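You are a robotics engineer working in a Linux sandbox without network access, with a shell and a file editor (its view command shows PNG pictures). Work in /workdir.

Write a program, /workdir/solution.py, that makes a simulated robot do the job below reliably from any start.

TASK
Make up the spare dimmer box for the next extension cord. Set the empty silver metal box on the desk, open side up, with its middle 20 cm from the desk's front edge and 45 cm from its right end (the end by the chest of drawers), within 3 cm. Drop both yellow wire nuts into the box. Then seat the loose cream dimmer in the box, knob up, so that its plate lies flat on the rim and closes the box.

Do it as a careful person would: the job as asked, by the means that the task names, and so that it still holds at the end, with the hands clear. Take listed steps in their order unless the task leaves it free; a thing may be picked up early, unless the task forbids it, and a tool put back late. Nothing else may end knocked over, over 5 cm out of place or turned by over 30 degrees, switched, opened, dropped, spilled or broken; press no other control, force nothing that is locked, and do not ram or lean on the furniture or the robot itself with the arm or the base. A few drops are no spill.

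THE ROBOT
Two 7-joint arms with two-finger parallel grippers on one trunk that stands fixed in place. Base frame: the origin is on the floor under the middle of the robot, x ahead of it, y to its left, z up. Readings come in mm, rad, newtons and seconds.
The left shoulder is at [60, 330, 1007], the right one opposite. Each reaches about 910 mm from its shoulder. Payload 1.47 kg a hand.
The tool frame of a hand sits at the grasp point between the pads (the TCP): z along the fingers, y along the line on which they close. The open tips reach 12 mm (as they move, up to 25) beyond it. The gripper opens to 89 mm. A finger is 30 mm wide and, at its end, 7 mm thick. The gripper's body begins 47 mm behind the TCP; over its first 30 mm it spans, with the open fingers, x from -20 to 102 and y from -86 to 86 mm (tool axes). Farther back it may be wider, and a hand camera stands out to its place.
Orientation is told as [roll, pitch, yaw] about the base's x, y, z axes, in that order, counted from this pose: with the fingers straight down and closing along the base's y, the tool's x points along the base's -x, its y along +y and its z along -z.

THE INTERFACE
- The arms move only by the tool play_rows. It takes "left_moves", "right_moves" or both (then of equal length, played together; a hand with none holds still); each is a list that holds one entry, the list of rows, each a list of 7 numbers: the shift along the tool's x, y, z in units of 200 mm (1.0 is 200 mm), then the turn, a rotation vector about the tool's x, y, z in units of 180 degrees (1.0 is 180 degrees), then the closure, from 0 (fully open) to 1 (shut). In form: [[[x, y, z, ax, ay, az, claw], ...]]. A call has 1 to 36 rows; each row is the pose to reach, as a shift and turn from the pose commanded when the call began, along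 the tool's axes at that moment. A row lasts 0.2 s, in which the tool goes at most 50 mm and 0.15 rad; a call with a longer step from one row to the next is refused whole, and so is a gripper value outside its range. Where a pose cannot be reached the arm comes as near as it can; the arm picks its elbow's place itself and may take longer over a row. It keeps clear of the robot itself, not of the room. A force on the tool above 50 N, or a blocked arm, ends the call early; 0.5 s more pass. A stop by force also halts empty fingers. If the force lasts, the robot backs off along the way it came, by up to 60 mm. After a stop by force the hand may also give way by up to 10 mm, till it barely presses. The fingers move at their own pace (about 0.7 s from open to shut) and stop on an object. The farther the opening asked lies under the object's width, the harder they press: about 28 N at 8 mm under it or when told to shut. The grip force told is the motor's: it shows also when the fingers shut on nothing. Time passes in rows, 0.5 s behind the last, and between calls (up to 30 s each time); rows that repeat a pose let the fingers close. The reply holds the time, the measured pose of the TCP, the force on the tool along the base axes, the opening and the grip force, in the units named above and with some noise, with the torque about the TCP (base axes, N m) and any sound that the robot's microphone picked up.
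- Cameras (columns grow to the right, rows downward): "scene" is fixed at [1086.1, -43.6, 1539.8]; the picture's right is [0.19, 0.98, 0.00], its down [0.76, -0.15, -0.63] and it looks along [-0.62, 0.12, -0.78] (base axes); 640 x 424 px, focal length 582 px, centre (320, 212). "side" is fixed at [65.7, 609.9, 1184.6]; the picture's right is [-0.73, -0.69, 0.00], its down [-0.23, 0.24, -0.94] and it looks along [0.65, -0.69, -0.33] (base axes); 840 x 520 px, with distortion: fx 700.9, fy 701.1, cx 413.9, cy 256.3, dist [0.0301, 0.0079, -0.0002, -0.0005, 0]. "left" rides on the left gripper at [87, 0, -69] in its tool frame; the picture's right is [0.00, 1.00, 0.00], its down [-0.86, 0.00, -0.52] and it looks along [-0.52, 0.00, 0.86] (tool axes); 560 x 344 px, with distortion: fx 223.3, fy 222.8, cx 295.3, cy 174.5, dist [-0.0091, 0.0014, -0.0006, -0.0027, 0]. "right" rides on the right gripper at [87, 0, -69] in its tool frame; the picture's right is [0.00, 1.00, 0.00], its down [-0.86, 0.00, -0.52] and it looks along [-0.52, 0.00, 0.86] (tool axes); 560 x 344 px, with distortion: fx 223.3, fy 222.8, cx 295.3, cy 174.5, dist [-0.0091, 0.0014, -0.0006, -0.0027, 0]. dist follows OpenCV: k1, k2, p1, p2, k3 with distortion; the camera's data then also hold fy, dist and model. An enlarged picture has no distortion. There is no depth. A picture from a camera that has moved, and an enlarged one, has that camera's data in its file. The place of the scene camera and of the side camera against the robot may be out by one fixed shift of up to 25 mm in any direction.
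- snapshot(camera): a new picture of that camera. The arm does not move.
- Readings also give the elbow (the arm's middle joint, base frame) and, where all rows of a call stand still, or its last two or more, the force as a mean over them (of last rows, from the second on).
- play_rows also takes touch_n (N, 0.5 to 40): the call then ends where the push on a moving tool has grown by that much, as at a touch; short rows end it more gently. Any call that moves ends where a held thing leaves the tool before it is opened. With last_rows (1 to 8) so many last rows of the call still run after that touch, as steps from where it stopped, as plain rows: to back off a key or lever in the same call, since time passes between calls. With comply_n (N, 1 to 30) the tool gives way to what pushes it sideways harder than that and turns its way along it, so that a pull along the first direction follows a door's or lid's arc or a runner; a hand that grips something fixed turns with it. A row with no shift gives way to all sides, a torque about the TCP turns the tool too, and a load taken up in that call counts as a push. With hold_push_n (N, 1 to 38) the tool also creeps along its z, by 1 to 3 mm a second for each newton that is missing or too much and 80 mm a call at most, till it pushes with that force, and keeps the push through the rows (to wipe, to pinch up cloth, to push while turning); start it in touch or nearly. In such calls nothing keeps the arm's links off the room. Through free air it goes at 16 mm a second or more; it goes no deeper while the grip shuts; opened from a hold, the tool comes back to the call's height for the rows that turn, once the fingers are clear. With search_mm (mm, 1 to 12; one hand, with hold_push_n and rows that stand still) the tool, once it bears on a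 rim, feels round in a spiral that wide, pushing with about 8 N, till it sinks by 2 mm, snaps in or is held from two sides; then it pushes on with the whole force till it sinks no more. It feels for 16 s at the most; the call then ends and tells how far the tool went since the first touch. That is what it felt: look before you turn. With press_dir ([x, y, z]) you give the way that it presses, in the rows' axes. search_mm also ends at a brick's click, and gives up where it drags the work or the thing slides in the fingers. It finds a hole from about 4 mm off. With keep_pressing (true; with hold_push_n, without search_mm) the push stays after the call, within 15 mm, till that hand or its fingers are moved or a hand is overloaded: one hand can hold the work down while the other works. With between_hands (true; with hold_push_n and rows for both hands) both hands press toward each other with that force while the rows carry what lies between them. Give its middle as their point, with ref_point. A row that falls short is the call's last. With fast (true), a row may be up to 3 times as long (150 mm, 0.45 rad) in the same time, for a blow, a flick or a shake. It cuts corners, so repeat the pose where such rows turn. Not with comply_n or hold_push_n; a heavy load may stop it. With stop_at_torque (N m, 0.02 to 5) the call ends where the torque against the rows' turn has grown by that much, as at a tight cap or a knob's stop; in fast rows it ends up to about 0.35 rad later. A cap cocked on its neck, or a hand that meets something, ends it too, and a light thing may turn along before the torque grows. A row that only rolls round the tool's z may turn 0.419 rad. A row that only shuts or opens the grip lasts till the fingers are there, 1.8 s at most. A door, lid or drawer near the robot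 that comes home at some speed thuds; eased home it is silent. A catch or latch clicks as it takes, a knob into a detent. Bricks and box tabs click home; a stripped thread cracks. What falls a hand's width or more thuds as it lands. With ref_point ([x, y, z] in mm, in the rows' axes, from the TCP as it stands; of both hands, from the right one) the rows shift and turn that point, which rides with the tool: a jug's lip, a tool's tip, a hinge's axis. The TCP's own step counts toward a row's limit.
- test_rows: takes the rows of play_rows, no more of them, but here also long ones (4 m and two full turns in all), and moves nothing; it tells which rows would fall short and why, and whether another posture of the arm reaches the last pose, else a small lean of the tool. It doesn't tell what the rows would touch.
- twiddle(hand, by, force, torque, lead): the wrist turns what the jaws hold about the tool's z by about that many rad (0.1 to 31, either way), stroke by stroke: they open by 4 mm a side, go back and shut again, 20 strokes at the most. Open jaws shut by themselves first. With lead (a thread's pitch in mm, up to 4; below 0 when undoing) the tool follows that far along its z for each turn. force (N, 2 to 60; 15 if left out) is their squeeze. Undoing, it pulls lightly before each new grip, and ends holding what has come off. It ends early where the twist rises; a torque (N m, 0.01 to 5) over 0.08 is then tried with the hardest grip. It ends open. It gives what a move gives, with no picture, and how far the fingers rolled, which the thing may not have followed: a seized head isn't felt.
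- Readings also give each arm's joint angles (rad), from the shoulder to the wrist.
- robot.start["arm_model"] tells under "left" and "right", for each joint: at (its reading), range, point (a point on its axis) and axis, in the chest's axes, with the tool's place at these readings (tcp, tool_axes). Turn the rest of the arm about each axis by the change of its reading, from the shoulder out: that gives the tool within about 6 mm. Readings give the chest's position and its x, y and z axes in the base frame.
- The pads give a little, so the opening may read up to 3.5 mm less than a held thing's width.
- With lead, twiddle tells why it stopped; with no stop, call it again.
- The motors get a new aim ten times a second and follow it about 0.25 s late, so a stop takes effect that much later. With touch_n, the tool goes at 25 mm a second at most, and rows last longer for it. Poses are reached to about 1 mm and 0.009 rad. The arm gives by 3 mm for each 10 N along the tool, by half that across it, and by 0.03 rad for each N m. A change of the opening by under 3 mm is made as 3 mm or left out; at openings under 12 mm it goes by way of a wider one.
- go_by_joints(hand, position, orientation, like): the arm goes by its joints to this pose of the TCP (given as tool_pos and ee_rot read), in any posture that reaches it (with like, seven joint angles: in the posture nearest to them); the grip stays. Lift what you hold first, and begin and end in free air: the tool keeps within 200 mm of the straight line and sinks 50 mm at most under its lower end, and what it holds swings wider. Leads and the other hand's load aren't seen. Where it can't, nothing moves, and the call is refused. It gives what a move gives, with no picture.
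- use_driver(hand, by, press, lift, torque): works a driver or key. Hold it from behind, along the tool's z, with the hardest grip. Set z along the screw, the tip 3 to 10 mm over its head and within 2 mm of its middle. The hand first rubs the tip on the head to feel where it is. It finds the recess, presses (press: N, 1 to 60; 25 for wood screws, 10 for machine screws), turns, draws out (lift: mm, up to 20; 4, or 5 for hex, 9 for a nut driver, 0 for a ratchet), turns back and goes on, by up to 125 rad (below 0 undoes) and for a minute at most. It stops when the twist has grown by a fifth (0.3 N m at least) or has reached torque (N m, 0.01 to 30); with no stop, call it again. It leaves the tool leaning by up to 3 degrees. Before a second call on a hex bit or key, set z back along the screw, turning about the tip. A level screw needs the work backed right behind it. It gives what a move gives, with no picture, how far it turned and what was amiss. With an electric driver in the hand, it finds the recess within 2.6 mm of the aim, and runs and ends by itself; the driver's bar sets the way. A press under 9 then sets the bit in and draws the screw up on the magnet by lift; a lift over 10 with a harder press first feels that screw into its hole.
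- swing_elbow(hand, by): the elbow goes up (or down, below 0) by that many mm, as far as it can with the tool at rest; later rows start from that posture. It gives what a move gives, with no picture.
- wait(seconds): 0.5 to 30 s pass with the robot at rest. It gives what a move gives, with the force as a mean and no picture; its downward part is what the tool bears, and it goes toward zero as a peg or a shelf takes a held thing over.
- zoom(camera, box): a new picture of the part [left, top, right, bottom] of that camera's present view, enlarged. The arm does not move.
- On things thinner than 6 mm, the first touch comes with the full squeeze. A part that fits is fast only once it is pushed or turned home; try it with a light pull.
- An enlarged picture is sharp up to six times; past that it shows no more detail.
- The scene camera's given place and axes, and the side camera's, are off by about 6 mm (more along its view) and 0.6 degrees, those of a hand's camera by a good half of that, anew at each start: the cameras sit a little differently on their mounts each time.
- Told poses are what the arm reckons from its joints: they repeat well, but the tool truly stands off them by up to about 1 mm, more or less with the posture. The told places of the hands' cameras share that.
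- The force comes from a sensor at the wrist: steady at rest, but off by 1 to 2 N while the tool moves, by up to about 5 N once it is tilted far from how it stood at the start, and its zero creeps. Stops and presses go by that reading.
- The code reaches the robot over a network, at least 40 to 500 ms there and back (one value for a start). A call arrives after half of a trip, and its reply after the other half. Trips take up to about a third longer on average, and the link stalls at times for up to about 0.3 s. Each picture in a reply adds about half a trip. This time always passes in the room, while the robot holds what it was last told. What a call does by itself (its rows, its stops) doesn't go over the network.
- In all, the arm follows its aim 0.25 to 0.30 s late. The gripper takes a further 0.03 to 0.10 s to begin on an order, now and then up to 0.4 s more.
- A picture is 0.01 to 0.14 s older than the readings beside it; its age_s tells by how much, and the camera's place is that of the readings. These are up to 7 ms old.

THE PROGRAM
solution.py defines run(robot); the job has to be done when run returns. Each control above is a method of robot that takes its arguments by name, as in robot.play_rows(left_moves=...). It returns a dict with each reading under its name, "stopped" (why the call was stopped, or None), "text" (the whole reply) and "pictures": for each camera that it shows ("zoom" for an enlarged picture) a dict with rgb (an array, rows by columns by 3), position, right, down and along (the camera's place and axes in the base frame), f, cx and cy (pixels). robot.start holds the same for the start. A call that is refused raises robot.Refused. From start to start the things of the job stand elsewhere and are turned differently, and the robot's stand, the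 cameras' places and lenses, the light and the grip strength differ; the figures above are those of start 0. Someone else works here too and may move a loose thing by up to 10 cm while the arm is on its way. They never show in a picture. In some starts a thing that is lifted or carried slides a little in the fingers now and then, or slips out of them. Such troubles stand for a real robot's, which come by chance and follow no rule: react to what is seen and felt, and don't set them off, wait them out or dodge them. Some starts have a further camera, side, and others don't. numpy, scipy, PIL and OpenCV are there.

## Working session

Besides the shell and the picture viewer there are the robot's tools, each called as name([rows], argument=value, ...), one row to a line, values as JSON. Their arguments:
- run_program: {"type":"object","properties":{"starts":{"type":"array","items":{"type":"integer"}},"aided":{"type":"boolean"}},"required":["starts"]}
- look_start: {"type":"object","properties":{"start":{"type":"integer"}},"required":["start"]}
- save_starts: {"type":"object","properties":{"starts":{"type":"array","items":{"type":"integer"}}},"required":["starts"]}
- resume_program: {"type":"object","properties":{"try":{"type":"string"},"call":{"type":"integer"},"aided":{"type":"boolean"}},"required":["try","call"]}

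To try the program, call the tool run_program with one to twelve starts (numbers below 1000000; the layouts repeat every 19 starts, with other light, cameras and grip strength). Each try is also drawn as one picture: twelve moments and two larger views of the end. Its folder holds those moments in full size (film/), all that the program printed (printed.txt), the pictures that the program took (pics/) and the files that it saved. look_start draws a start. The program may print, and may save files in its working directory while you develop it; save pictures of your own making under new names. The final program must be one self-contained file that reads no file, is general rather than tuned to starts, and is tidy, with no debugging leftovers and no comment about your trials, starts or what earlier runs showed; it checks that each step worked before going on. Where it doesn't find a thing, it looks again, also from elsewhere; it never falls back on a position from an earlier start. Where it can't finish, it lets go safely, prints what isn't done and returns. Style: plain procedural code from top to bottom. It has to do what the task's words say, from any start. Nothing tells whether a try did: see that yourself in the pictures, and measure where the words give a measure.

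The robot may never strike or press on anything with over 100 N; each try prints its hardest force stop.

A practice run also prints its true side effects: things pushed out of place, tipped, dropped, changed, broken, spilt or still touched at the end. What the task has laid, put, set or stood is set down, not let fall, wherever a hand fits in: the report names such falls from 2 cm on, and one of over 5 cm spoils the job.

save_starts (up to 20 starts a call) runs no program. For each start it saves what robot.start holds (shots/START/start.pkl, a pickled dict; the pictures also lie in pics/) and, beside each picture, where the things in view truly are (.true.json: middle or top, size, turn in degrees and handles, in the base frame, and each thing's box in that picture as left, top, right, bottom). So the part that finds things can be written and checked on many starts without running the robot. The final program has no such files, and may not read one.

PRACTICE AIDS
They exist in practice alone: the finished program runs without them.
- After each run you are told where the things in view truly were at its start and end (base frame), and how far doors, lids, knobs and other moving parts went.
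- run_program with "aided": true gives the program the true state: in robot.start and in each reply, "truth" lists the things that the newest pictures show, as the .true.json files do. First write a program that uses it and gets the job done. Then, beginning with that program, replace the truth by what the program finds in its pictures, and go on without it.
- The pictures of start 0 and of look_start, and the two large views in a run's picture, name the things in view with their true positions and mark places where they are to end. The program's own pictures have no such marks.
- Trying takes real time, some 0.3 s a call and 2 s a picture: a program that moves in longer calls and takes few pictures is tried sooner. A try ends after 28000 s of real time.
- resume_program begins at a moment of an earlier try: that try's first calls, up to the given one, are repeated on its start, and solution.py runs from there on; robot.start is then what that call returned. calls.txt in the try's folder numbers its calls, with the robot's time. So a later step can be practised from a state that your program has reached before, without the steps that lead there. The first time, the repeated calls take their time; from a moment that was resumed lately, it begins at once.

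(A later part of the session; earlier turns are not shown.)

```bash
cd /workdir && cut -c1-230 runs/013_start0/log.txt
```

```text
hover r OK t 2.1 [ 594.2 -224.8  960.8    0.    -0.     2.6] e [-0.3  0.  -0.2] F [0.0, 0.1, 0.2]  o 88.7  
 LOOK 0 calibrate [('gal', [682, 225, 780], -90, 0), ('yel', [677, 327, 769], -146, 0), ('yel', [467, -262, 769], 0, 0), ('cre', [652, -223, 773], -171, 0)]
hover r OK t 5.6 [ 603.1 -240.2  938.3    0.    -0.3    1.3] e [-0.1  0.2 -0.1] F [-0.1, 0.1, 0.0]  o 88.7  
 LOOK 1 calibrate [('gal', [682, 225, 780], -90, 0), ('yel', [677, 327, 769], -146, 0), ('yel', [467, -262, 769], 0, 0), ('cre', [652, -223, 773], -171, 0)]
hover r OK t 9.0 [ 517.2  -180.1   927.8    -0.     -0.51    0.  ] e [ 0.5 -0.1  0.1] F [-0.5, 0.5, 0.2]  o 88.7  
 LOOK 2 calibrate [('gal', [682, 225, 780], -90, 0), ('yel', [677, 327, 769], -146, 0), ('yel', [467, -262, 769], 0, 0), ('cre', [652, -223, 773], -171, 0)]
hover r OK t 11.4 [ 457.4 -300.2 1117.9    0.    -0.5    0. ] e [ 0.7 -0.2  0.2] F [-0.4, 0.6, 0.1]  o 88.7  
 LOOK 3 calibrate [('gal', [682, 225, 780], -90, 0), ('yel', [677, 327, 769], -146, 0), ('yel', [467, -262, 769], 0, 0), ('cre', [652, -223, 773], -171, 0)]
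  = desk_in <[ 459.5 -420.   760. ] [ 0.   0.  -0.3]>
hover l OK t 14.2 [594.4 324.9 961.4   0.    0.   -2.6] e [-0.1  0.1  0.4] F [0.4, 0.1, 0.0]  o 88.7  
 LOOK 4 calibrate [('gal', [682, 225, 780], -90, 0), ('yel', [677, 327, 769], -146, 0), ('yel', [467, -262, 769], 0, 0), ('cre', [652, -223, 773], -171, 0)]
hover l OK t 17.6 [603.2 340.2 937.7   0.   -0.3  -1.3] e [-0.  -0.2 -0.7] F [0.1, -0.2, -0.9]  o 88.7  
 LOOK 5 calibrate [('gal', [682, 225, 780], -90, 0), ('yel', [677, 327, 769], -146, 0), ('yel', [467, -262, 769], 0, 0), ('cre', [652, -223, 773], -171, 0)]
hover l OK t 20.9 [517.   280.4  928.8    0.01  -0.5   -0.  ] e [0.3 0.4 1.1] F [0.5, 0.3, -0.3]  o 88.7  
 LOOK 6 calibrate [('gal', [682, 225, 780], -90, 0), ('yel', [677, 327, 769], -146, 0), ('yel', [467, -262, 769], 0, 0), ('cre', [652, -223, 773], -171, 0)]
hover l OK t 23.1 [ 456.7  300.8 1117.3   -0.    -0.5    0. ] e [-0.   0.8 -0.4] F [0.5, 0.2, -0.5]  o 88.7  
 LOOK 7 calibrate [('gal', [682, 225, 780], -90, 0), ('yel', [677, 327, 769], -146, 0), ('yel', [467, -262, 769], 0, 0), ('cre', [652, -223, 773], -171, 0)]
hover l OK t 25.3 [ 486.4  279.4 1117.4   -0.    -0.5    0. ] e [ 0.2 -0.6 -0.3] F [0.1, 0.3, -0.3]  o 88.7  
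 LOOK 8 surveys [('gal', [682, 225, 780], -90, 0), ('yel', [677, 327, 769], -146, 0), ('yel', [467, -262, 769], 0, 0), ('cre', [652, -223, 773], -171, 0)]
  = spot <[681.2 232.1 801. ] [ 0.  0. 87.]>
hover l OK t 28.5 [627.5 232.1 872.4  -0.   -0.4   0. ] e [-0.5  0.  -0.2] F [0.4, 0.4, -0.3]  o 88.7  
 LOOK 9 inspect_box [('gal', [682, 225, 780], -90, 0), ('yel', [677, 327, 769], -146, 0), ('yel', [467, -262, 769], 0, 0), ('cre', [652, -223, 773], -171, 0)]
  = spot <[683.2 230.1 801. ] [  0.   0. -90.]>
  = fit_edges (<[683.2 231.7 800.8] [  0.   -0.  -90.3]>, 0.88)
  = clamp_in (131.80, [682.84 167.72 795.  ])
  = clamp_in (39.99, [691.49 290.67 795.  ])
  = in_place False
approach l OK t 32.5 [682.6  229.6  846.4    0.    -0.22  -1.58] e [-0.6  0.1  0.4] F [-0.1, 0.4, -0.8]  o 88.7  
 LOOK 10 move_box [('gal', [682, 225, 780], -90, 0), ('yel', [677, 327, 769], -146, 0), ('yel', [467, -262, 769], 0, 0), ('cre', [652, -223, 773], -171, 0)]
  = fit_edges (<[682.9 231.6 801.2] [ -0.   -0.  -90.2]>, 0.96)
close_on l OK t 35.9 [683.1  229.6  791.2    0.    -0.22  -1.58] e [ 0.2  0.2 -0.3] F [-0.3, 0.2, -0.5]  o 81.9  
close_on l OK t 37.3 [683.1  229.7  791.5    0.    -0.22  -1.58] e  F [-0.2, 0.2, -0.2]  o 68.0  
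  = close_on True
carry l OK t 41.4 [660.5   28.7  823.2    0.    -0.21  -0.  ] e [ 0.2 -0.1 -0. ] F [0.2, 0.2, -2.1]  o 68.0  
set_down l NOT t 44.8 [661.3   28.8  791.3    0.    -0.21  -0.  ] e [0.8 0.1 4.1] F [0.2, 0.1, -1.6] [-0.01, 0.04, 0.01] o 68.0 ommanded pose now lies on the row's line, as far along as the tool got 
let_go l OK t 45.9 [661.4   28.6  791.4    0.    -0.21  -0.  ] e  F [0.3, 0.2, 0.2]  o 88.4  
let_go l OK t 47.4 [661.5   28.7  846.5    0.    -0.21  -0.  ] e [0.1 0.1 0.1] F [0.1, 0.0, 0.0]  o 88.4  
hover l OK t 48.7 [604.6  28.7 873.1  -0.   -0.4  -0. ] e [-0.3 -0.2  0.5] F [0.5, 0.5, -0.3]  o 88.4  
 LOOK 11 inspect_box [('gal', [667, 30, 780], 0, 0), ('yel', [677, 327, 769], -146, 0), ('yel', [467, -262, 769], 0, 0), ('cre', [652, -223, 773], -171, 0)]
  = spot <[660.1  28.9 801. ] [0. 0. 0.]>
  = fit_edges (<[660.1  28.8 801.4] [-0.  -0.  -0.3]>, 0.96)
  = clamp_in (159.76, [724.55  28.51 795.  ])
  = clamp_in (66.98, [601.09  37.1  795.  ])
  = in_place True
  = nuts_in_box 0
hover l OK t 52.1 [ 485.9  278.5 1118.3    0.    -0.5    0. ] e [-0.3 -1.5  0.6] F [0.3, 0.3, -0.2]  o 88.4  
 LOOK 12 surveys [('gal', [667, 30, 780], 0, 0), ('yel', [677, 327, 769], -146, 0), ('yel', [467, -262, 769], 0, 0), ('cre', [652, -223, 773], -171, 0)]
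hover l OK t 55.0 [624.5 325.2 862.1  -0.   -0.4  -0. ] e [-0.1  0.  -0.5] F [0.3, 0.4, 0.0]  o 32.3  
 LOOK 13 inspect_nut [('gal', [667, 30, 780], 0, 0), ('yel', [677, 327, 769], -146, 0), ('yel', [467, -262, 769], 0, 0), ('cre', [652, -223, 773], -171, 0)]
  = nut_near (<[678.2 326.  768. ] [  0.    0.  164.3]>, False)
pick_nut l OK t 56.6 [672.3  325.8  837.3    0.01  -0.25  -0.  ] e [ 0.4 -0.2  0.4] F [0.3, 0.3, 0.1]  o 32.3  
 LOOK 14 pick_nut [('gal', [667, 30, 780], 0, 0), ('yel', [677, 327, 769], -146, 0), ('yel', [467, -262, 769], 0, 0), ('cre', [652, -223, 773], -171, 0)]
  = nut_near (<[678.9 326.1 768. ] [  0.    0.  175.9]>, True)
pick_nut l OK t 59.5 [671.6  326.1  799.3   -0.    -0.25   0.01] e [-0.3  0.1 -0.6] F [0.3, 0.3, 0.2]  o 32.3  
pick_nut l OK t 61.2 [672.1  325.6  792.6   -0.    -0.25  -0.  ] e [ 0.2 -0.4  0.7] F [0.2, 0.4, -0.1]  o 32.3  
pick_nut l OK t 62.5 [672.   325.7  792.7    0.    -0.25  -0.  ] e  F [0.3, 0.3, 0.0]  o 8.8  
  = pick_nut True
drop_nut l OK t 66.1 [648.7   28.4  847.2   -0.    -0.25  -0.01] e [-0.  -0.5  0.1] F [0.6, 0.3, -0.2]  o 8.8  
 LOOK 15 drop_nut [('gal', [667, 30, 780], 0, 0), ('yel', [654, 30, 824], -146, 1), ('yel', [467, -262, 769], 0, 0), ('cre', [652, -223, 773], -171, 0)]
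  = fit_edges (<[660.   28.9 801.2] [-0.  -0.  -0.2]>, 0.96)
drop_nut l OK t 67.5 [663.    29.5  847.4    0.    -0.25  -0.  ] e [ 0.2  0.6 -0.9] F [0.3, 0.4, -0.2]  o 8.8  
drop_nut l OK t 70.7 [675.2   28.6  798.9    0.    -0.25  -0.  ] e [-0.5 -0.3  0.9] F [0.4, 0.5, 0.2]  o 8.8  
drop_nut l OK t 71.8 [675.2   28.7  799.     0.    -0.25  -0.  ] e  F [0.3, 0.4, 0.2]  o 19.7  
drop_nut l OK t 73.3 [663.7   29.6  847.7    0.    -0.25  -0.  ] e [ 0.9  0.7 -0.6] F [0.7, 0.5, 0.1]  o 19.7  
hover l OK t 74.7 [606.8   28.2  873.5   -0.01  -0.4   -0.01] e [ 0.  -0.6  0.9] F [0.5, 0.4, -0.3]  o 88.4  
 LOOK 16 inspect_box [('gal', [667, 30, 780], 0, 0), ('yel', [681, 30, 772], -141, 0), ('yel', [467, -262, 769], 0, 0), ('cre', [652, -223, 773], -171, 0)]
  = spot <[660.1  28.8 801. ] [0. 0. 0.]>
  = fit_edges (<[660.1  29.  801.1] [ 0.   0.  -0.2]>, 0.96)
  = clamp_in (159.87, [724.56  28.74 795.  ])
  = clamp_in (70.38, [601.09  37.26 795.  ])
  = in_place True
  = nuts_in_box 1
hover l OK t 78.0 [ 484.9   279.3  1118.1     0.01   -0.5     0.  ] e [-1.3 -0.7  0.4] F [0.3, 0.5, -0.3]  o 88.4  
 LOOK 17 surveys [('gal', [667, 30, 780], 0, 0), ('yel', [681, 30, 772], -141, 0), ('yel', [467, -262, 769], 0, 0), ('cre', [652, -223, 773], -171, 0)]
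hover r OK t 79.4 [ 486.4 -280.1 1117.4    0.    -0.5    0. ] e [ 0.2 -0.1 -0.3] F [-0.5, 0.3, 0.3]  o 88.7  
 LOOK 18 surveys [('gal', [667, 30, 780], 0, 0), ('yel', [681, 30, 772], -141, 0), ('yel', [467, -262, 769], 0, 0), ('cre', [652, -223, 773], -171, 0)]
hover r OK t 82.0 [ 413.9 -262.7  862.4   -0.    -0.4    0. ] e [-0.  -0.7 -0.2] F [-0.2, 0.6, 0.4]  o 31.6  
 LOOK 19 inspect_nut [('gal', [667, 30, 780], 0, 0), ('yel', [681, 30, 772], -141, 0), ('yel', [467, -262, 769], 0, 0), ('cre', [652, -223, 773], -171, 0)]
  = nut_near (<[ 466.5 -262.6  768. ] [  0.    0.  131.7]>, False)
pick_nut r OK t 83.5 [ 459.9  -262.2   837.1     0.     -0.25   -0.01] e [-0.3  0.4  0.2] F [-0.2, 0.3, 0.3]  o 31.6  
 LOOK 20 pick_nut [('gal', [667, 30, 780], 0, 0), ('yel', [681, 30, 772], -141, 0), ('yel', [467, -262, 769], 0, 0), ('cre', [652, -223, 773], -171, 0)]
  = nut_near (<[ 467.3 -262.3  768. ] [  0.    0.  176.6]>, False)
pick_nut r OK t 86.3 [ 460.7  -262.3   800.1    -0.01   -0.25    0.  ] e [0.5 0.3 0.2] F [-0.3, 0.4, 0.5]  o 31.6  
pick_nut r OK t 88.2 [ 460.3  -262.9   792.1    -0.01   -0.25    0.  ] e [ 0.1 -0.3  0.2] F [-0.1, 0.2, 0.5]  o 31.6  
pick_nut r OK t 89.6 [ 460.3  -263.1   792.1     0.     -0.25    0.  ] e  F [-0.3, 0.3, 0.4]  o 8.8  
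  = pick_nut True
drop_nut r OK t 93.5 [648.1   30.1  844.9   -0.    -0.25  -0.  ] e [-0.6  1.  -1.9] F [-0.4, 0.1, 0.2]  o 8.8  
 LOOK 21 drop_nut [('gal', [667, 30, 780], 0, 0), ('yel', [681, 30, 772], -141, 0), ('yel', [654, 30, 822], -1, 1), ('cre', [652, -223, 773], -171, 0)]
  = fit_edges (<[658.7  29.5 800.7] [ 0.  -0.  -0.4]>, 1.00)
drop_nut r OK t 94.9 [639.9   29.   848.2   -0.    -0.25  -0.01] e [ 0.3 -0.7  0.4] F [-0.3, 0.4, 0.3]  o 8.8  
drop_nut r OK t 98.0 [652.2   30.5  797.5    0.    -0.25  -0.01] e [-0.2  0.9  0.1] F [-0.2, 0.7, 0.6]  o 8.8  
drop_nut r OK t 99.1 [652.1   30.4  797.    -0.    -0.25  -0.01] e  F [-0.2, 0.1, 0.4]  o 19.7  
drop_nut r OK t 100.6 [639.8   29.3  848.     0.    -0.25  -0.01] e [ 0.2 -0.4  0.2] F [-0.2, 0.4, 0.3]  o 19.7  
hover r OK t 101.9 [606.5  28.7 872.4   0.   -0.4   0. ] e [-0.3 -0.3 -0.2] F [-0.5, 0.3, 0.2]  o 88.4  
 LOOK 22 inspect_box [('gal', [667, 30, 780], 0, 0), ('yel', [681, 30, 772], -141, 0), ('yel', [659, 30, 772], -1, 0), ('cre', [652, -223, 773], -171, 0)]
  = spot <[660.1  29.  801. ] [0. 0. 0.]>
  = fit_edges (<[659.   29.3 800.5] [ 0.  -0.  -0.3]>, 1.00)
  = clamp_in (155.70, [722.99  28.51 795.  ])
  = clamp_in (59.55, [600.03  37.59 795.  ])
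  = in_place True
  = nuts_in_box 2
hover r OK t 105.5 [ 485.6 -279.3 1118.9   -0.    -0.5   -0. ] e [-0.6  0.7  1.2] F [-0.5, 0.6, 0.3]  o 88.4  
 LOOK 23 surveys [('gal', [667, 30, 780], 0, 0), ('yel', [681, 30, 772], -141, 0), ('yel', [659, 30, 772], -1, 0), ('cre', [652, -223, 773], -171, 0)]
  = spot <[ 652.2 -224.8  783. ] [0. 0. 9.]>
hover r OK t 108.6 [ 598.7 -226.   892.    -0.    -0.4   -0. ] e [-0.2 -1.2 -0.6] F [-0.3, 0.4, 0.2]  o 88.4  
 LOOK 24 inspect_dimmer [('gal', [667, 30, 780], 0, 0), ('yel', [681, 30, 772], -141, 0), ('yel', [659, 30, 772], -1, 0), ('cre', [652, -223, 773], -171, 0)]
  = spot <[ 652.2 -222.8  783. ] [0. 0. 9.]>
  = fit_edges (<[ 651.2 -223.3  783.3] [ 0.2 -0.4  8.7]>, 1.00)
  = fit_edges (<[ 651.3 -223.2  783.3] [ 0.  -0.   8.7]>, 1.00)
  = lead_contrast -0.03
  = lead_contrast 0.76
hover r OK t 111.4 [604.8  30.3 871.8  -0.   -0.4  -0. ] e [-0.9  1.  -0.8] F [-0.6, 0.2, 0.3]  o 88.4  
 LOOK 25 inspect_box [('gal', [667, 30, 780], 0, 0), ('yel', [681, 30, 772], -141, 0), ('yel', [659, 30, 772], -1, 0), ('cre', [652, -223, 773], -171, 0)]
  = spot <[659.   29.3 801. ] [0. 0. 0.]>
  = fit_edges (<[659.   29.2 800.7] [ 0.  -0.  -0.3]>, 1.00)
  = clamp_in (152.11, [723.04  29.34 795.  ])
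  = clamp_in (45.49, [600.07  34.45 795.  ])
approach r OK t 118.3 [ 652.9  -223.1   844.8     0.     -0.22   -2.99] e [ 0.  -0.1 -0.4] F [0.0, 0.1, 0.1]  o 88.4  
 LOOK 26 pick_dimmer [('gal', [667, 30, 780], 0, 0), ('yel', [681, 30, 772], -141, 0), ('yel', [659, 30, 772], -1, 0), ('cre', [652, -223, 773], -171, 0)]
  = fit_edges (<[ 651.7 -224.4  783. ] [  -0.     0.  -171.2]>, 1.00)
close_on r OK t 121.8 [ 653.4  -223.4   790.1     0.     -0.22   -2.99] e [0.1 0.7 0.3] F [0.2, 0.0, 0.4]  o 81.6  
close_on r OK t 122.9 [ 653.4  -223.4   790.4     0.     -0.22   -2.99] e  F [0.2, 0.3, 0.9]  o 68.7  
  = close_on True
put_dimmer_in r OK t 129.8 [646.6  -81.6  832.9    0.    -0.22  -0.01] e [-0.1 -0.1  0.8] F [-0.3, 0.2, -0.6]  o 68.7  
 LOOK 27 held_plate [('gal', [667, 30, 780], 0, 0), ('yel', [681, 30, 772], -141, 0), ('yel', [659, 30, 772], -1, 0), ('cre', [648, -82, 816], 0, 0)]
  = fit_edges (<[647.3 -82.  825. ] [-0.1  0.8 -0.7]>, 0.84)
put_dimmer_in r OK t 132.4 [622.5   29.5  844.7    0.    -0.23  -0.  ] e [-0.7 -0.2  0.2] F [-0.2, 0.3, -0.7]  o 68.7  
 LOOK 28 put_dimmer_in [('gal', [667, 30, 780], 0, 0), ('yel', [681, 30, 772], -141, 0), ('yel', [659, 30, 772], -1, 0), ('cre', [624, 29, 827], 0, 1)]
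  = fit_edges (<[658.4  29.2 800.9] [ 0. -0. -0.]>, 1.00)
put_dimmer_in r OK t 141.3 [657.9   29.8  828.7    0.    -0.24   0.  ] e [ 0.3  0.2 -0.1] F [-0.2, 0.2, -0.6]  o 68.7  
 LOOK 29 held_plate [('gal', [667, 30, 780], 0, 0), ('yel', [681, 30, 772], -141, 0), ('yel', [659, 30, 772], -1, 0), ('cre', [659, 30, 811], 0, 1)]
  = fit_edges (<[658.4  29.8 821.1] [ 0.  -0.3 -0. ]>, 0.88)
lower_onto_rim r OK t 142.8 [657.6   29.1  828.2    0.    -0.23   0.  ] e [-0.4 -0.1 -0.2] F [-0.2, 0.5, -0.5]  o 68.7  
lower_onto_rim r NOT t 146.9 [658.    29.5  811.3    0.    -0.23   0.  ] e [-0.   0.3  2.9] F [-1.3, 0.6, 4.3] [0.04, -0.07, 0.01] o 68.7 ommanded pose now lies on the row's line, as far along as the tool got 
 LOOK 30 held_plate [('gal', [667, 29, 780], 0, 0), ('yel', [681, 29, 772], -141, 0), ('yel', [659, 30, 772], -1, 1), ('cre', [660, 29, 794], 0, 1)]
  = fit_edges (<[658.7  29.5 803.7] [ 0.   0.2 -0.1]>, 0.88)
let_go r OK t 148.5 [657.9   29.5  811.1    0.    -0.23   0.  ] e  F [-0.3, 0.4, 0.4]  o 88.7  
let_go r OK t 150.0 [658.4   29.7  865.9    0.    -0.23   0.  ] e [ 0.5  0.2 -0.2] F [-0.2, 0.4, 0.2]  o 88.7  
hover r OK t 151.5 [605.9  28.3 872.7   0.   -0.4  -0. ] e [ 0.1 -0.9  0.1] F [-0.2, 0.5, 0.4]  o 88.7  
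 LOOK 31 settle_dimmer [('gal', [667, 29, 780], 0, 0), ('yel', [681, 29, 772], -141, 0), ('yel', [659, 30, 772], -1, 0), ('cre', [660, 29, 794], 0, 1)]
  = fit_edges (<[659.1  28.7 804.1] [ 0.6 -0.8 -0.1]>, 1.00)
  = leads_stick_out False
  = clamp_in (152.95, [723.04  28.34 795.  ])
  = clamp_in (152.11, [723.04  29.34 795.  ])
  = settle_dimmer True
hover r OK t 155.0 [ 456.2 -300.  1116.4   -0.    -0.5    0. ] e [-0.5  0.  -1.3] F [-0.5, 0.6, 0.3]  o 88.7  
MOUNT [('right', array([ 0.84,  1.82, -1.86,  0.21, -0.18,  0.34])), ('left', array([ 3.71, -4.24,  0.64,  0.08, -0.02,  0.81]))] cpu 4.773247366
```

View /workdir/runs/013_start0/film.png

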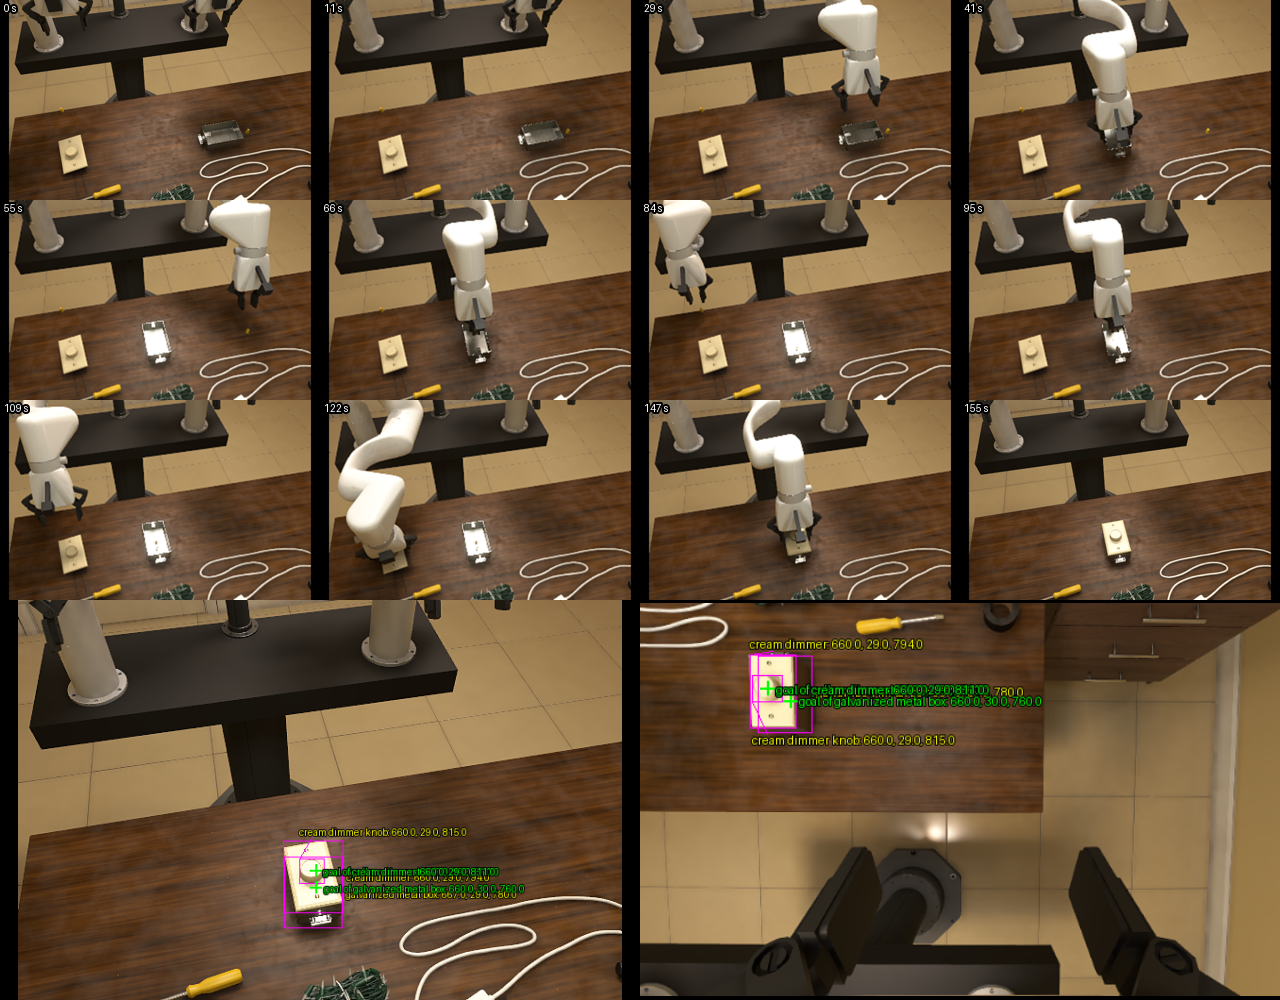

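run_program(starts=[1,2,3,4,5,6,7,8,9], aided=true)

```text
start 1: the program ran to its end; ended at 155 s after 90 calls; force stops 0; side effects: none; picture: runs/014_start1/film.png
truly, at the start (base frame, mm): galvanized metal box middle [570.0, 327.0, 780.0], turned -90.0 degrees; desk front strip top [550.0, 400.0, 760.0], turned -90.0 degrees; yellow wire nut middle [438.0, 42.0, 769.0], turned 113.0 degrees; yellow wire nut middle [565.0, 98.0, 769.0], turned -9.0 degrees; cream dimmer middle [635.0, -387.0, 773.0], turned -77.0 degrees; near clamp screw middle [559.0, 268.0, 787.0], turned to -0.0 degrees (shut 720.0, open 0.0); clamp strap middle [570.0, 268.0, 785.0], slid to 0.1 (shut 2.0, open 0.0); far clamp screw middle [582.0, 268.0, 787.0], turned to -0.0 degrees (shut 720.0, open 0.0)
truly, at the end (base frame, mm): galvanized metal box middle [614.0, -17.0, 780.0], turned 0.0 degrees; desk front strip top [550.0, 400.0, 760.0], turned -90.0 degrees; yellow wire nut middle [606.0, -17.0, 772.0], turned 112.0 degrees; yellow wire nut middle [635.0, -18.0, 772.0], turned -26.0 degrees; cream dimmer middle [607.0, -17.0, 794.0], turned 0.0 degrees; second plate screw middle [566.0, -17.0, 807.0], turned to -0.0 degrees (shut 1080.0, open 0.0); cream dimmer knob middle [608.0, -17.0, 815.0], turned to 0.0 degrees (shut 0.0, open 300.0); spare dimmer lead middle [576.0, -38.0, 772.0]
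truly, parts that move: near clamp screw turns from 720 (shut) to 0 (open) degrees: -0 at the start, -0 to -0 on the way, 0 at the end; clamp strap slides from 2 (shut) to 0 (open) mm: 0.1 at the start, 0.1 to 0.1 on the way, 0.1 at the end; far clamp screw turns from 720 (shut) to 0 (open) degrees: -0 at the start, -0 to -0 on the way, 0 at the end; cream dimmer knob turns from 0 (shut) to 300 (open) degrees: 0 at the start, 0 to 0 on the way, 0 at the end; second plate screw turns from 1080 (shut) to 0 (open) degrees: -0 at the start, -0 to -0 on the way, -0 at the end; first plate screw turns from 1080 (shut) to 0 (open) degrees: -0 at the start, -0 to -0 on the way, -0 at the end; wire stripper handle turns from 0 (shut) to 18 (open) degrees: 0 at the start, 0 to 0 on the way, 0 at the end; spinner wheel turns from 0 (shut) to 360 (open) degrees: -0 at the start, -0 to -0 on the way, -0 at the end
Done: the box is in its place, with both wire nuts in it and the dimmer seated.

start 2: the program ran to its end; ended at 158 s after 102 calls; force stops 0; side effects: none; picture: runs/014_start2/film.png
truly, at the start (base frame, mm): galvanized metal box middle [700.0, 213.0, 780.0], turned -90.0 degrees; desk front strip top [600.0, 350.0, 760.0], turned -90.0 degrees; yellow wire nut middle [525.0, -26.0, 769.0], turned 124.0 degrees; yellow wire nut middle [479.0, -7.0, 769.0], turned -81.0 degrees; cream dimmer middle [620.0, -431.0, 773.0], turned 41.0 degrees; cream dimmer knob middle [620.0, -431.0, 794.0], turned to 0.0 degrees (shut 0.0, open 300.0); spare dimmer lead middle [558.0, -471.0, 762.0]
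truly, at the end (base frame, mm): galvanized metal box middle [665.0, -69.0, 780.0], turned -1.0 degrees; desk front strip top [600.0, 350.0, 760.0], turned -90.0 degrees; yellow wire nut middle [683.0, -69.0, 768.0], turned 86.0 degrees; yellow wire nut middle [675.0, -44.0, 767.0], turned -68.0 degrees; cream dimmer middle [657.0, -69.0, 793.0], turned -1.0 degrees; second plate screw middle [616.0, -68.0, 806.0], turned to -0.0 degrees (shut 1080.0, open 0.0); cream dimmer knob middle [657.0, -69.0, 814.0], turned to 0.0 degrees (shut 0.0, open 300.0)
truly, parts that move: cream dimmer knob turns from 0 (shut) to 300 (open) degrees: 0 at the start, 0 to 0 on the way, 0 at the end; clamp strap slides from 2 (shut) to 0 (open) mm: 0.1 at the start, 0.1 to 0.1 on the way, 0.1 at the end; first plate screw turns from 1080 (shut) to 0 (open) degrees: -0 at the start, -0 to -0 on the way, -0 at the end; second plate screw turns from 1080 (shut) to 0 (open) degrees: -0 at the start, -0 to -0 on the way, -0 at the end; near clamp screw turns from 720 (shut) to 0 (open) degrees: -0 at the start, -0 to -0 on the way, 0 at the end; far clamp screw turns from 720 (shut) to 0 (open) degrees: -0 at the start, -0 to -0 on the way, 0 at the end; wire stripper handle turns from 0 (shut) to 18 (open) degrees: 0 at the start, 0 to 0 on the way, 0 at the end
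Done: the box is in its place, with both wire nuts in it and the dimmer seated.

start 3: the program ran to its end; ended at 156 s after 102 calls; force stops 0; side effects: none; picture: runs/014_start3/film.png
truly, at the start (base frame, mm): galvanized metal box middle [563.0, 323.0, 780.0], turned -90.0 degrees; desk front strip top [550.0, 450.0, 760.0], turned -90.0 degrees; yellow wire nut middle [667.0, 139.0, 769.0], turned -48.0 degrees; yellow wire nut middle [447.0, -249.0, 769.0], turned 70.0 degrees; cream dimmer middle [650.0, -321.0, 773.0], turned 97.0 degrees; near clamp screw middle [552.0, 264.0, 787.0], turned to -0.0 degrees (shut 720.0, open 0.0); clamp strap middle [563.0, 264.0, 785.0], slid to 0.1 (shut 2.0, open 0.0); far clamp screw middle [575.0, 264.0, 787.0], turned to -0.0 degrees (shut 720.0, open 0.0); cream dimmer knob middle [650.0, -321.0, 794.0], turned to 0.0 degrees (shut 0.0, open 300.0); short screwdriver middle [740.0, -168.0, 769.0], turned -82.0 degrees; spare dimmer lead middle [648.0, -395.0, 762.0]; spare dimmer lead middle [669.0, -392.0, 762.0]
truly, at the end (base frame, mm): galvanized metal box middle [614.0, 32.0, 780.0], turned 0.0 degrees; desk front strip top [550.0, 450.0, 760.0], turned -90.0 degrees; yellow wire nut middle [635.0, 31.0, 772.0], turned -80.0 degrees; yellow wire nut middle [606.0, 32.0, 772.0], turned 73.0 degrees; cream dimmer middle [607.0, 32.0, 794.0], turned 0.0 degrees; second plate screw middle [566.0, 32.0, 807.0], turned to -0.0 degrees (shut 1080.0, open 0.0); cream dimmer knob middle [607.0, 32.0, 815.0], turned to 0.0 degrees (shut 0.0, open 300.0)
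truly, parts that move: near clamp screw turns from 720 (shut) to 0 (open) degrees: -0 at the start, -0 to -0 on the way, 0 at the end; clamp strap slides from 2 (shut) to 0 (open) mm: 0.1 at the start, 0.1 to 0.1 on the way, 0.1 at the end; far clamp screw turns from 720 (shut) to 0 (open) degrees: -0 at the start, -0 to -0 on the way, 0 at the end; cream dimmer knob turns from 0 (shut) to 300 (open) degrees: 0 at the start, 0 to 0 on the way, 0 at the end; first plate screw turns from 1080 (shut) to 0 (open) degrees: -0 at the start, -0 to -0 on the way, 0 at the end; second plate screw turns from 1080 (shut) to 0 (open) degrees: -0 at the start, -0 to -0 on the way, -0 at the end; wire stripper handle turns from 0 (shut) to 18 (open) degrees: 0 at the start, 0 to 0 on the way, 0 at the end
Done: the box is in its place, with both wire nuts in it and the dimmer seated.

start 4: the program ran to its end; ended at 134 s after 89 calls; force stops 0; side effects: none; picture: runs/014_start4/film.png
truly, at the start (base frame, mm): galvanized metal box middle [640.0, 383.0, 780.0], turned -90.0 degrees; desk front strip top [600.0, 350.0, 760.0], turned -90.0 degrees; yellow wire nut middle [517.0, -41.0, 769.0], turned 115.0 degrees; yellow wire nut middle [504.0, -3.0, 769.0], turned -40.0 degrees; cream dimmer middle [657.0, -375.0, 773.0], turned 6.0 degrees; clamp strap middle [640.0, 324.0, 785.0], slid to 0.1 (shut 2.0, open 0.0)
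truly, at the end (base frame, mm): galvanized metal box middle [661.0, -64.0, 780.0], turned 0.0 degrees; desk front strip top [600.0, 350.0, 760.0], turned -90.0 degrees; yellow wire nut middle [653.0, -63.0, 772.0], turned 109.0 degrees; yellow wire nut middle [676.0, -64.0, 772.0], turned -54.0 degrees; cream dimmer middle [653.0, -64.0, 794.0], turned 0.0 degrees; second plate screw middle [612.0, -64.0, 806.0], turned to 0.0 degrees (shut 1080.0, open 0.0); cream dimmer knob middle [653.0, -65.0, 815.0], turned to 0.0 degrees (shut 0.0, open 300.0); spare dimmer lead middle [622.0, -84.0, 772.0]
truly, parts that move: clamp strap slides from 2 (shut) to 0 (open) mm: 0.1 at the start, 0.1 to 0.1 on the way, 0.1 at the end; cream dimmer knob turns from 0 (shut) to 300 (open) degrees: 0 at the start, 0 to 0 on the way, 0 at the end; second plate screw turns from 1080 (shut) to 0 (open) degrees: -0 at the start, -0 to -0 on the way, 0 at the end; first plate screw turns from 1080 (shut) to 0 (open) degrees: -0 at the start, -0 to -0 on the way, -0 at the end; wire stripper handle turns from 0 (shut) to 18 (open) degrees: 0 at the start, 0 to 0 on the way, 0 at the end; near clamp screw turns from 720 (shut) to 0 (open) degrees: -0 at the start, -0 to -0 on the way, -0 at the end; far clamp screw turns from 720 (shut) to 0 (open) degrees: -0 at the start, -0 to -0 on the way, 0 at the end; near clamp screw turns from 720 (shut) to 0 (open) degrees: 0 at the start, 0 to 0 on the way, 0 at the end
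Done: the box is in its place, with both wire nuts in it and the dimmer seated.

start 5: the program ran to its end; ended at 282 s after 145 calls; force stops 0; side effects: none; picture: runs/014_start5/film.png
truly, at the start (base frame, mm): galvanized metal box middle [761.0, 431.0, 780.0], turned -90.0 degrees; desk front strip top [650.0, 450.0, 760.0], turned -90.0 degrees; yellow wire nut middle [750.0, 170.0, 769.0], turned -45.0 degrees; yellow wire nut middle [578.0, -194.0, 769.0], turned 92.0 degrees; cream dimmer middle [596.0, -321.0, 773.0], turned 128.0 degrees; cream dimmer knob middle [596.0, -321.0, 794.0], turned to 0.0 degrees (shut 0.0, open 300.0); spare dimmer lead middle [632.0, -385.0, 762.0]; spare dimmer lead middle [649.0, -372.0, 762.0]
truly, at the end (base frame, mm): galvanized metal box middle [721.0, 34.0, 780.0], turned 2.0 degrees; desk front strip top [650.0, 450.0, 760.0], turned -90.0 degrees; yellow wire nut middle [735.0, 35.0, 772.0], turned -43.0 degrees; yellow wire nut middle [712.0, 32.0, 772.0], turned 95.0 degrees; cream dimmer middle [714.0, 33.0, 794.0], turned 2.0 degrees; second plate screw middle [672.0, 32.0, 806.0], turned to -0.0 degrees (shut 1080.0, open 0.0); cream dimmer knob middle [713.0, 33.0, 815.0], turned to 0.0 degrees (shut 0.0, open 300.0); spare dimmer lead middle [682.0, 52.0, 772.0]
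truly, parts that move: cream dimmer knob turns from 0 (shut) to 300 (open) degrees: 0 at the start, 0 to 0 on the way, 0 at the end; first plate screw turns from 1080 (shut) to 0 (open) degrees: -0 at the start, -0 to -0 on the way, -0 at the end; second plate screw turns from 1080 (shut) to 0 (open) degrees: -0 at the start, -0 to -0 on the way, -0 at the end; clamp strap slides from 2 (shut) to 0 (open) mm: 0.1 at the start, 0.1 to 0.1 on the way, 0.1 at the end; near clamp screw turns from 720 (shut) to 0 (open) degrees: -0 at the start, -0 to -0 on the way, 0 at the end; far clamp screw turns from 720 (shut) to 0 (open) degrees: -0 at the start, -0 to -0 on the way, 0 at the end; wire stripper handle turns from 0 (shut) to 18 (open) degrees: 0 at the start, 0 to 0 on the way, 0 at the end; white dimmer knob turns from 0 (shut) to 300 (open) degrees: -0 at the start, -0 to -0 on the way, 0 at the end
Done: the box is in its place, with both wire nuts in it and the dimmer seated.

start 6: the program ran to its end; ended at 141 s after 89 calls; force stops 0; side effects: none; picture: runs/014_start6/film.png
truly, at the start (base frame, mm): galvanized metal box middle [705.0, 344.0, 780.0], turned -90.0 degrees; desk front strip top [600.0, 350.0, 760.0], turned -90.0 degrees; yellow wire nut middle [502.0, 261.0, 769.0], turned 18.0 degrees; yellow wire nut middle [550.0, -39.0, 769.0], turned 43.0 degrees; cream dimmer middle [604.0, -220.0, 773.0], turned -41.0 degrees; spare dimmer lead middle [542.0, -181.0, 762.0]; spare dimmer lead middle [556.0, -165.0, 762.0]; cream dimmer knob middle [604.0, -220.0, 794.0], turned to 0.0 degrees (shut 0.0, open 300.0); first plate screw middle [635.0, -247.0, 786.0], turned to -0.0 degrees (shut 1080.0, open 0.0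)
truly, at the end (base frame, mm): galvanized metal box middle [663.0, -67.0, 780.0], turned 0.0 degrees; desk front strip top [600.0, 350.0, 760.0], turned -90.0 degrees; yellow wire nut middle [677.0, -67.0, 772.0], turned 17.0 degrees; yellow wire nut middle [655.0, -67.0, 772.0], turned 45.0 degrees; cream dimmer middle [656.0, -67.0, 794.0], turned 0.0 degrees; second plate screw middle [614.0, -67.0, 806.0], turned to 0.0 degrees (shut 1080.0, open 0.0); cream dimmer knob middle [655.0, -67.0, 815.0], turned to 0.0 degrees (shut 0.0, open 300.0); spare dimmer lead middle [624.0, -88.0, 772.0]
truly, parts that move: cream dimmer knob turns from 0 (shut) to 300 (open) degrees: 0 at the start, 0 to 0 on the way, 0 at the end; first plate screw turns from 1080 (shut) to 0 (open) degrees: -0 at the start, -0 to -0 on the way, -0 at the end; second plate screw turns from 1080 (shut) to 0 (open) degrees: -0 at the start, -0 to -0 on the way, 0 at the end; near clamp screw turns from 720 (shut) to 0 (open) degrees: -0 at the start, -0 to -0 on the way, 0 at the end; clamp strap slides from 2 (shut) to 0 (open) mm: 0.1 at the start, 0.1 to 0.1 on the way, 0.1 at the end; far clamp screw turns from 720 (shut) to 0 (open) degrees: -0 at the start, -0 to -0 on the way, 0 at the end; near clamp screw turns from 720 (shut) to 0 (open) degrees: -0 at the start, -0 to -0 on the way, 0 at the end; near clamp screw turns from 720 (shut) to 0 (open) degrees: 0 at the start, 0 to 0 on the way, 0 at the end
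Done: the box is in its place, with both wire nuts in it and the dimmer seated.

start 7: the program ran to its end; ended at 185 s after 113 calls; force stops 0; side effects: none; picture: runs/014_start7/film.png
truly, at the start (base frame, mm): galvanized metal box middle [715.0, 261.0, 780.0], turned -90.0 degrees; desk front strip top [600.0, 400.0, 760.0], turned -90.0 degrees; yellow wire nut middle [615.0, 271.0, 769.0], turned -170.0 degrees; yellow wire nut middle [473.0, -132.0, 769.0], turned -106.0 degrees; cream dimmer middle [563.0, -267.0, 773.0], turned 180.0 degrees; cream dimmer knob middle [563.0, -267.0, 794.0], turned to 0.0 degrees (shut 0.0, open 300.0); spare dimmer lead middle [636.0, -257.0, 762.0]; spare dimmer lead middle [636.0, -278.0, 762.0]
truly, at the end (base frame, mm): galvanized metal box middle [664.0, -15.0, 780.0], turned 0.0 degrees; desk front strip top [600.0, 400.0, 760.0], turned -90.0 degrees; yellow wire nut middle [678.0, -15.0, 772.0], turned -165.0 degrees; yellow wire nut middle [656.0, -15.0, 772.0], turned -105.0 degrees; cream dimmer middle [656.0, -15.0, 795.0], turned 0.0 degrees; second plate screw middle [615.0, -15.0, 807.0], turned to 0.0 degrees (shut 1080.0, open 0.0)
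truly, parts that move: cream dimmer knob turns from 0 (shut) to 300 (open) degrees: 0 at the start, 0 to 0 on the way, 0 at the end; second plate screw turns from 1080 (shut) to 0 (open) degrees: -0 at the start, -0 to -0 on the way, 0 at the end; first plate screw turns from 1080 (shut) to 0 (open) degrees: -0 at the start, -0 to -0 on the way, 0 at the end; near clamp screw turns from 720 (shut) to 0 (open) degrees: -0 at the start, -0 to -0 on the way, 0 at the end; clamp strap slides from 2 (shut) to 0 (open) mm: 0.1 at the start, 0.1 to 0.1 on the way, 0.1 at the end; far clamp screw turns from 720 (shut) to 0 (open) degrees: -0 at the start, -0 to -0 on the way, 0 at the end; wire stripper handle turns from 0 (shut) to 18 (open) degrees: 0 at the start, 0 to 0 on the way, 0 at the end
Done: the box is in its place, with both wire nuts in it and the dimmer seated.

start 8: the program ran to its end; ended at 1448 s after 960 calls; force stops 0; side effects: spare dimmer tipped; picture: runs/014_start8/film.png
truly, at the start (base frame, mm): galvanized metal box middle [655.0, 365.0, 780.0], turned -90.0 degrees; desk front strip top [600.0, 350.0, 760.0], turned -90.0 degrees; yellow wire nut middle [493.0, 258.0, 769.0], turned 133.0 degrees; yellow wire nut middle [470.0, -170.0, 769.0], turned 26.0 degrees; cream dimmer middle [669.0, -278.0, 773.0], turned -4.0 degrees; spare dimmer lead middle [597.0, -263.0, 762.0]; spare dimmer lead middle [596.0, -284.0, 762.0]; cream dimmer knob middle [669.0, -278.0, 794.0], turned to 0.0 degrees (shut 0.0, open 300.0); clamp strap middle [655.0, 306.0, 785.0], slid to 0.1 (shut 2.0, open 0.0)
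truly, at the end (base frame, mm): galvanized metal box middle [659.0, -66.0, 780.0], turned -2.0 degrees; desk front strip top [600.0, 350.0, 760.0], turned -90.0 degrees; yellow wire nut middle [661.0, -49.0, 768.0], turned 106.0 degrees; yellow wire nut middle [674.0, -69.0, 772.0], turned 13.0 degrees; cream dimmer middle [653.0, -146.0, 783.0], turned -169.0 degrees; cream dimmer knob middle [650.0, -129.0, 795.0], turned to 0.0 degrees (shut 0.0, open 300.0); spare dimmer lead middle [716.0, -156.0, 788.0]; spare dimmer lead middle [694.0, -139.0, 776.0]
truly, parts that move: cream dimmer knob turns from 0 (shut) to 300 (open) degrees: 0 at the start, 0 to 0 on the way, 0 at the end; clamp strap slides from 2 (shut) to 0 (open) mm: 0.1 at the start, 0.1 to 0.1 on the way, 0.1 at the end; second plate screw turns from 1080 (shut) to 0 (open) degrees: -0 at the start, -0 to -0 on the way, -0 at the end; first plate screw turns from 1080 (shut) to 0 (open) degrees: -0 at the start, -0 to -0 on the way, -0 at the end; wire stripper handle turns from 0 (shut) to 18 (open) degrees: 0 at the start, 0 to 0 on the way, 0 at the end; near clamp screw turns from 720 (shut) to 0 (open) degrees: -0 at the start, -0 to -0 on the way, 0 at the end; far clamp screw turns from 720 (shut) to 0 (open) degrees: -0 at the start, -0 to -0 on the way, 0 at the end; near clamp screw turns from 720 (shut) to 0 (open) degrees: -0 at the start, -0 to -0 on the way, -0 at the end
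Stopped, as no loose dimmer was found lying knob up. Not done: seat the dimmer.

start 9: the program ran to its end; ended at 148 s after 99 calls; force stops 0; side effects: none; picture: runs/014_start9/film.png
truly, at the start (base frame, mm): galvanized metal box middle [657.0, 190.0, 780.0], turned -90.0 degrees; desk front strip top [600.0, 400.0, 760.0], turned -90.0 degrees; yellow wire nut middle [522.0, 144.0, 769.0], turned 19.0 degrees; yellow wire nut middle [472.0, -330.0, 769.0], turned -7.0 degrees; cream dimmer middle [582.0, -389.0, 773.0], turned -27.0 degrees; spare dimmer lead middle [522.0, -347.0, 762.0]; second plate screw middle [545.0, -370.0, 786.0], turned to -0.0 degrees (shut 1080.0, open 0.0); spare dimmer lead middle [512.0, -365.0, 762.0]; cream dimmer knob middle [582.0, -389.0, 794.0], turned to 0.0 degrees (shut 0.0, open 300.0); first plate screw middle [619.0, -408.0, 786.0], turned to -0.0 degrees (shut 1080.0, open 0.0); near clamp screw middle [646.0, 131.0, 787.0], turned to -0.0 degrees (shut 720.0, open 0.0); clamp strap middle [657.0, 131.0, 785.0], slid to 0.1 (shut 2.0, open 0.0); short screwdriver middle [790.0, -218.0, 769.0], turned -82.0 degrees; far clamp screw middle [669.0, 131.0, 787.0], turned to -0.0 degrees (shut 720.0, open 0.0)
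truly, at the end (base frame, mm): galvanized metal box middle [663.0, -15.0, 780.0], turned -1.0 degrees; desk front strip top [600.0, 400.0, 760.0], turned -90.0 degrees; yellow wire nut middle [678.0, -15.0, 772.0], turned 19.0 degrees; yellow wire nut middle [655.0, -15.0, 772.0], turned -12.0 degrees; cream dimmer middle [656.0, -16.0, 794.0], turned -1.0 degrees; second plate screw middle [615.0, -15.0, 806.0], turned to 0.0 degrees (shut 1080.0, open 0.0)
truly, parts that move: second plate screw turns from 1080 (shut) to 0 (open) degrees: -0 at the start, -0 to -0 on the way, 0 at the end; cream dimmer knob turns from 0 (shut) to 300 (open) degrees: 0 at the start, 0 to 0 on the way, 0 at the end; first plate screw turns from 1080 (shut) to 0 (open) degrees: -0 at the start, -0 to -0 on the way, -0 at the end; near clamp screw turns from 720 (shut) to 0 (open) degrees: -0 at the start, -0 to -0 on the way, 0 at the end; clamp strap slides from 2 (shut) to 0 (open) mm: 0.1 at the start, 0.1 to 0.1 on the way, 0.1 at the end; far clamp screw turns from 720 (shut) to 0 (open) degrees: -0 at the start, -0 to -0 on the way, 0 at the end
Done: the box is in its place, with both wire nuts in it and the dimmer seated.
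```

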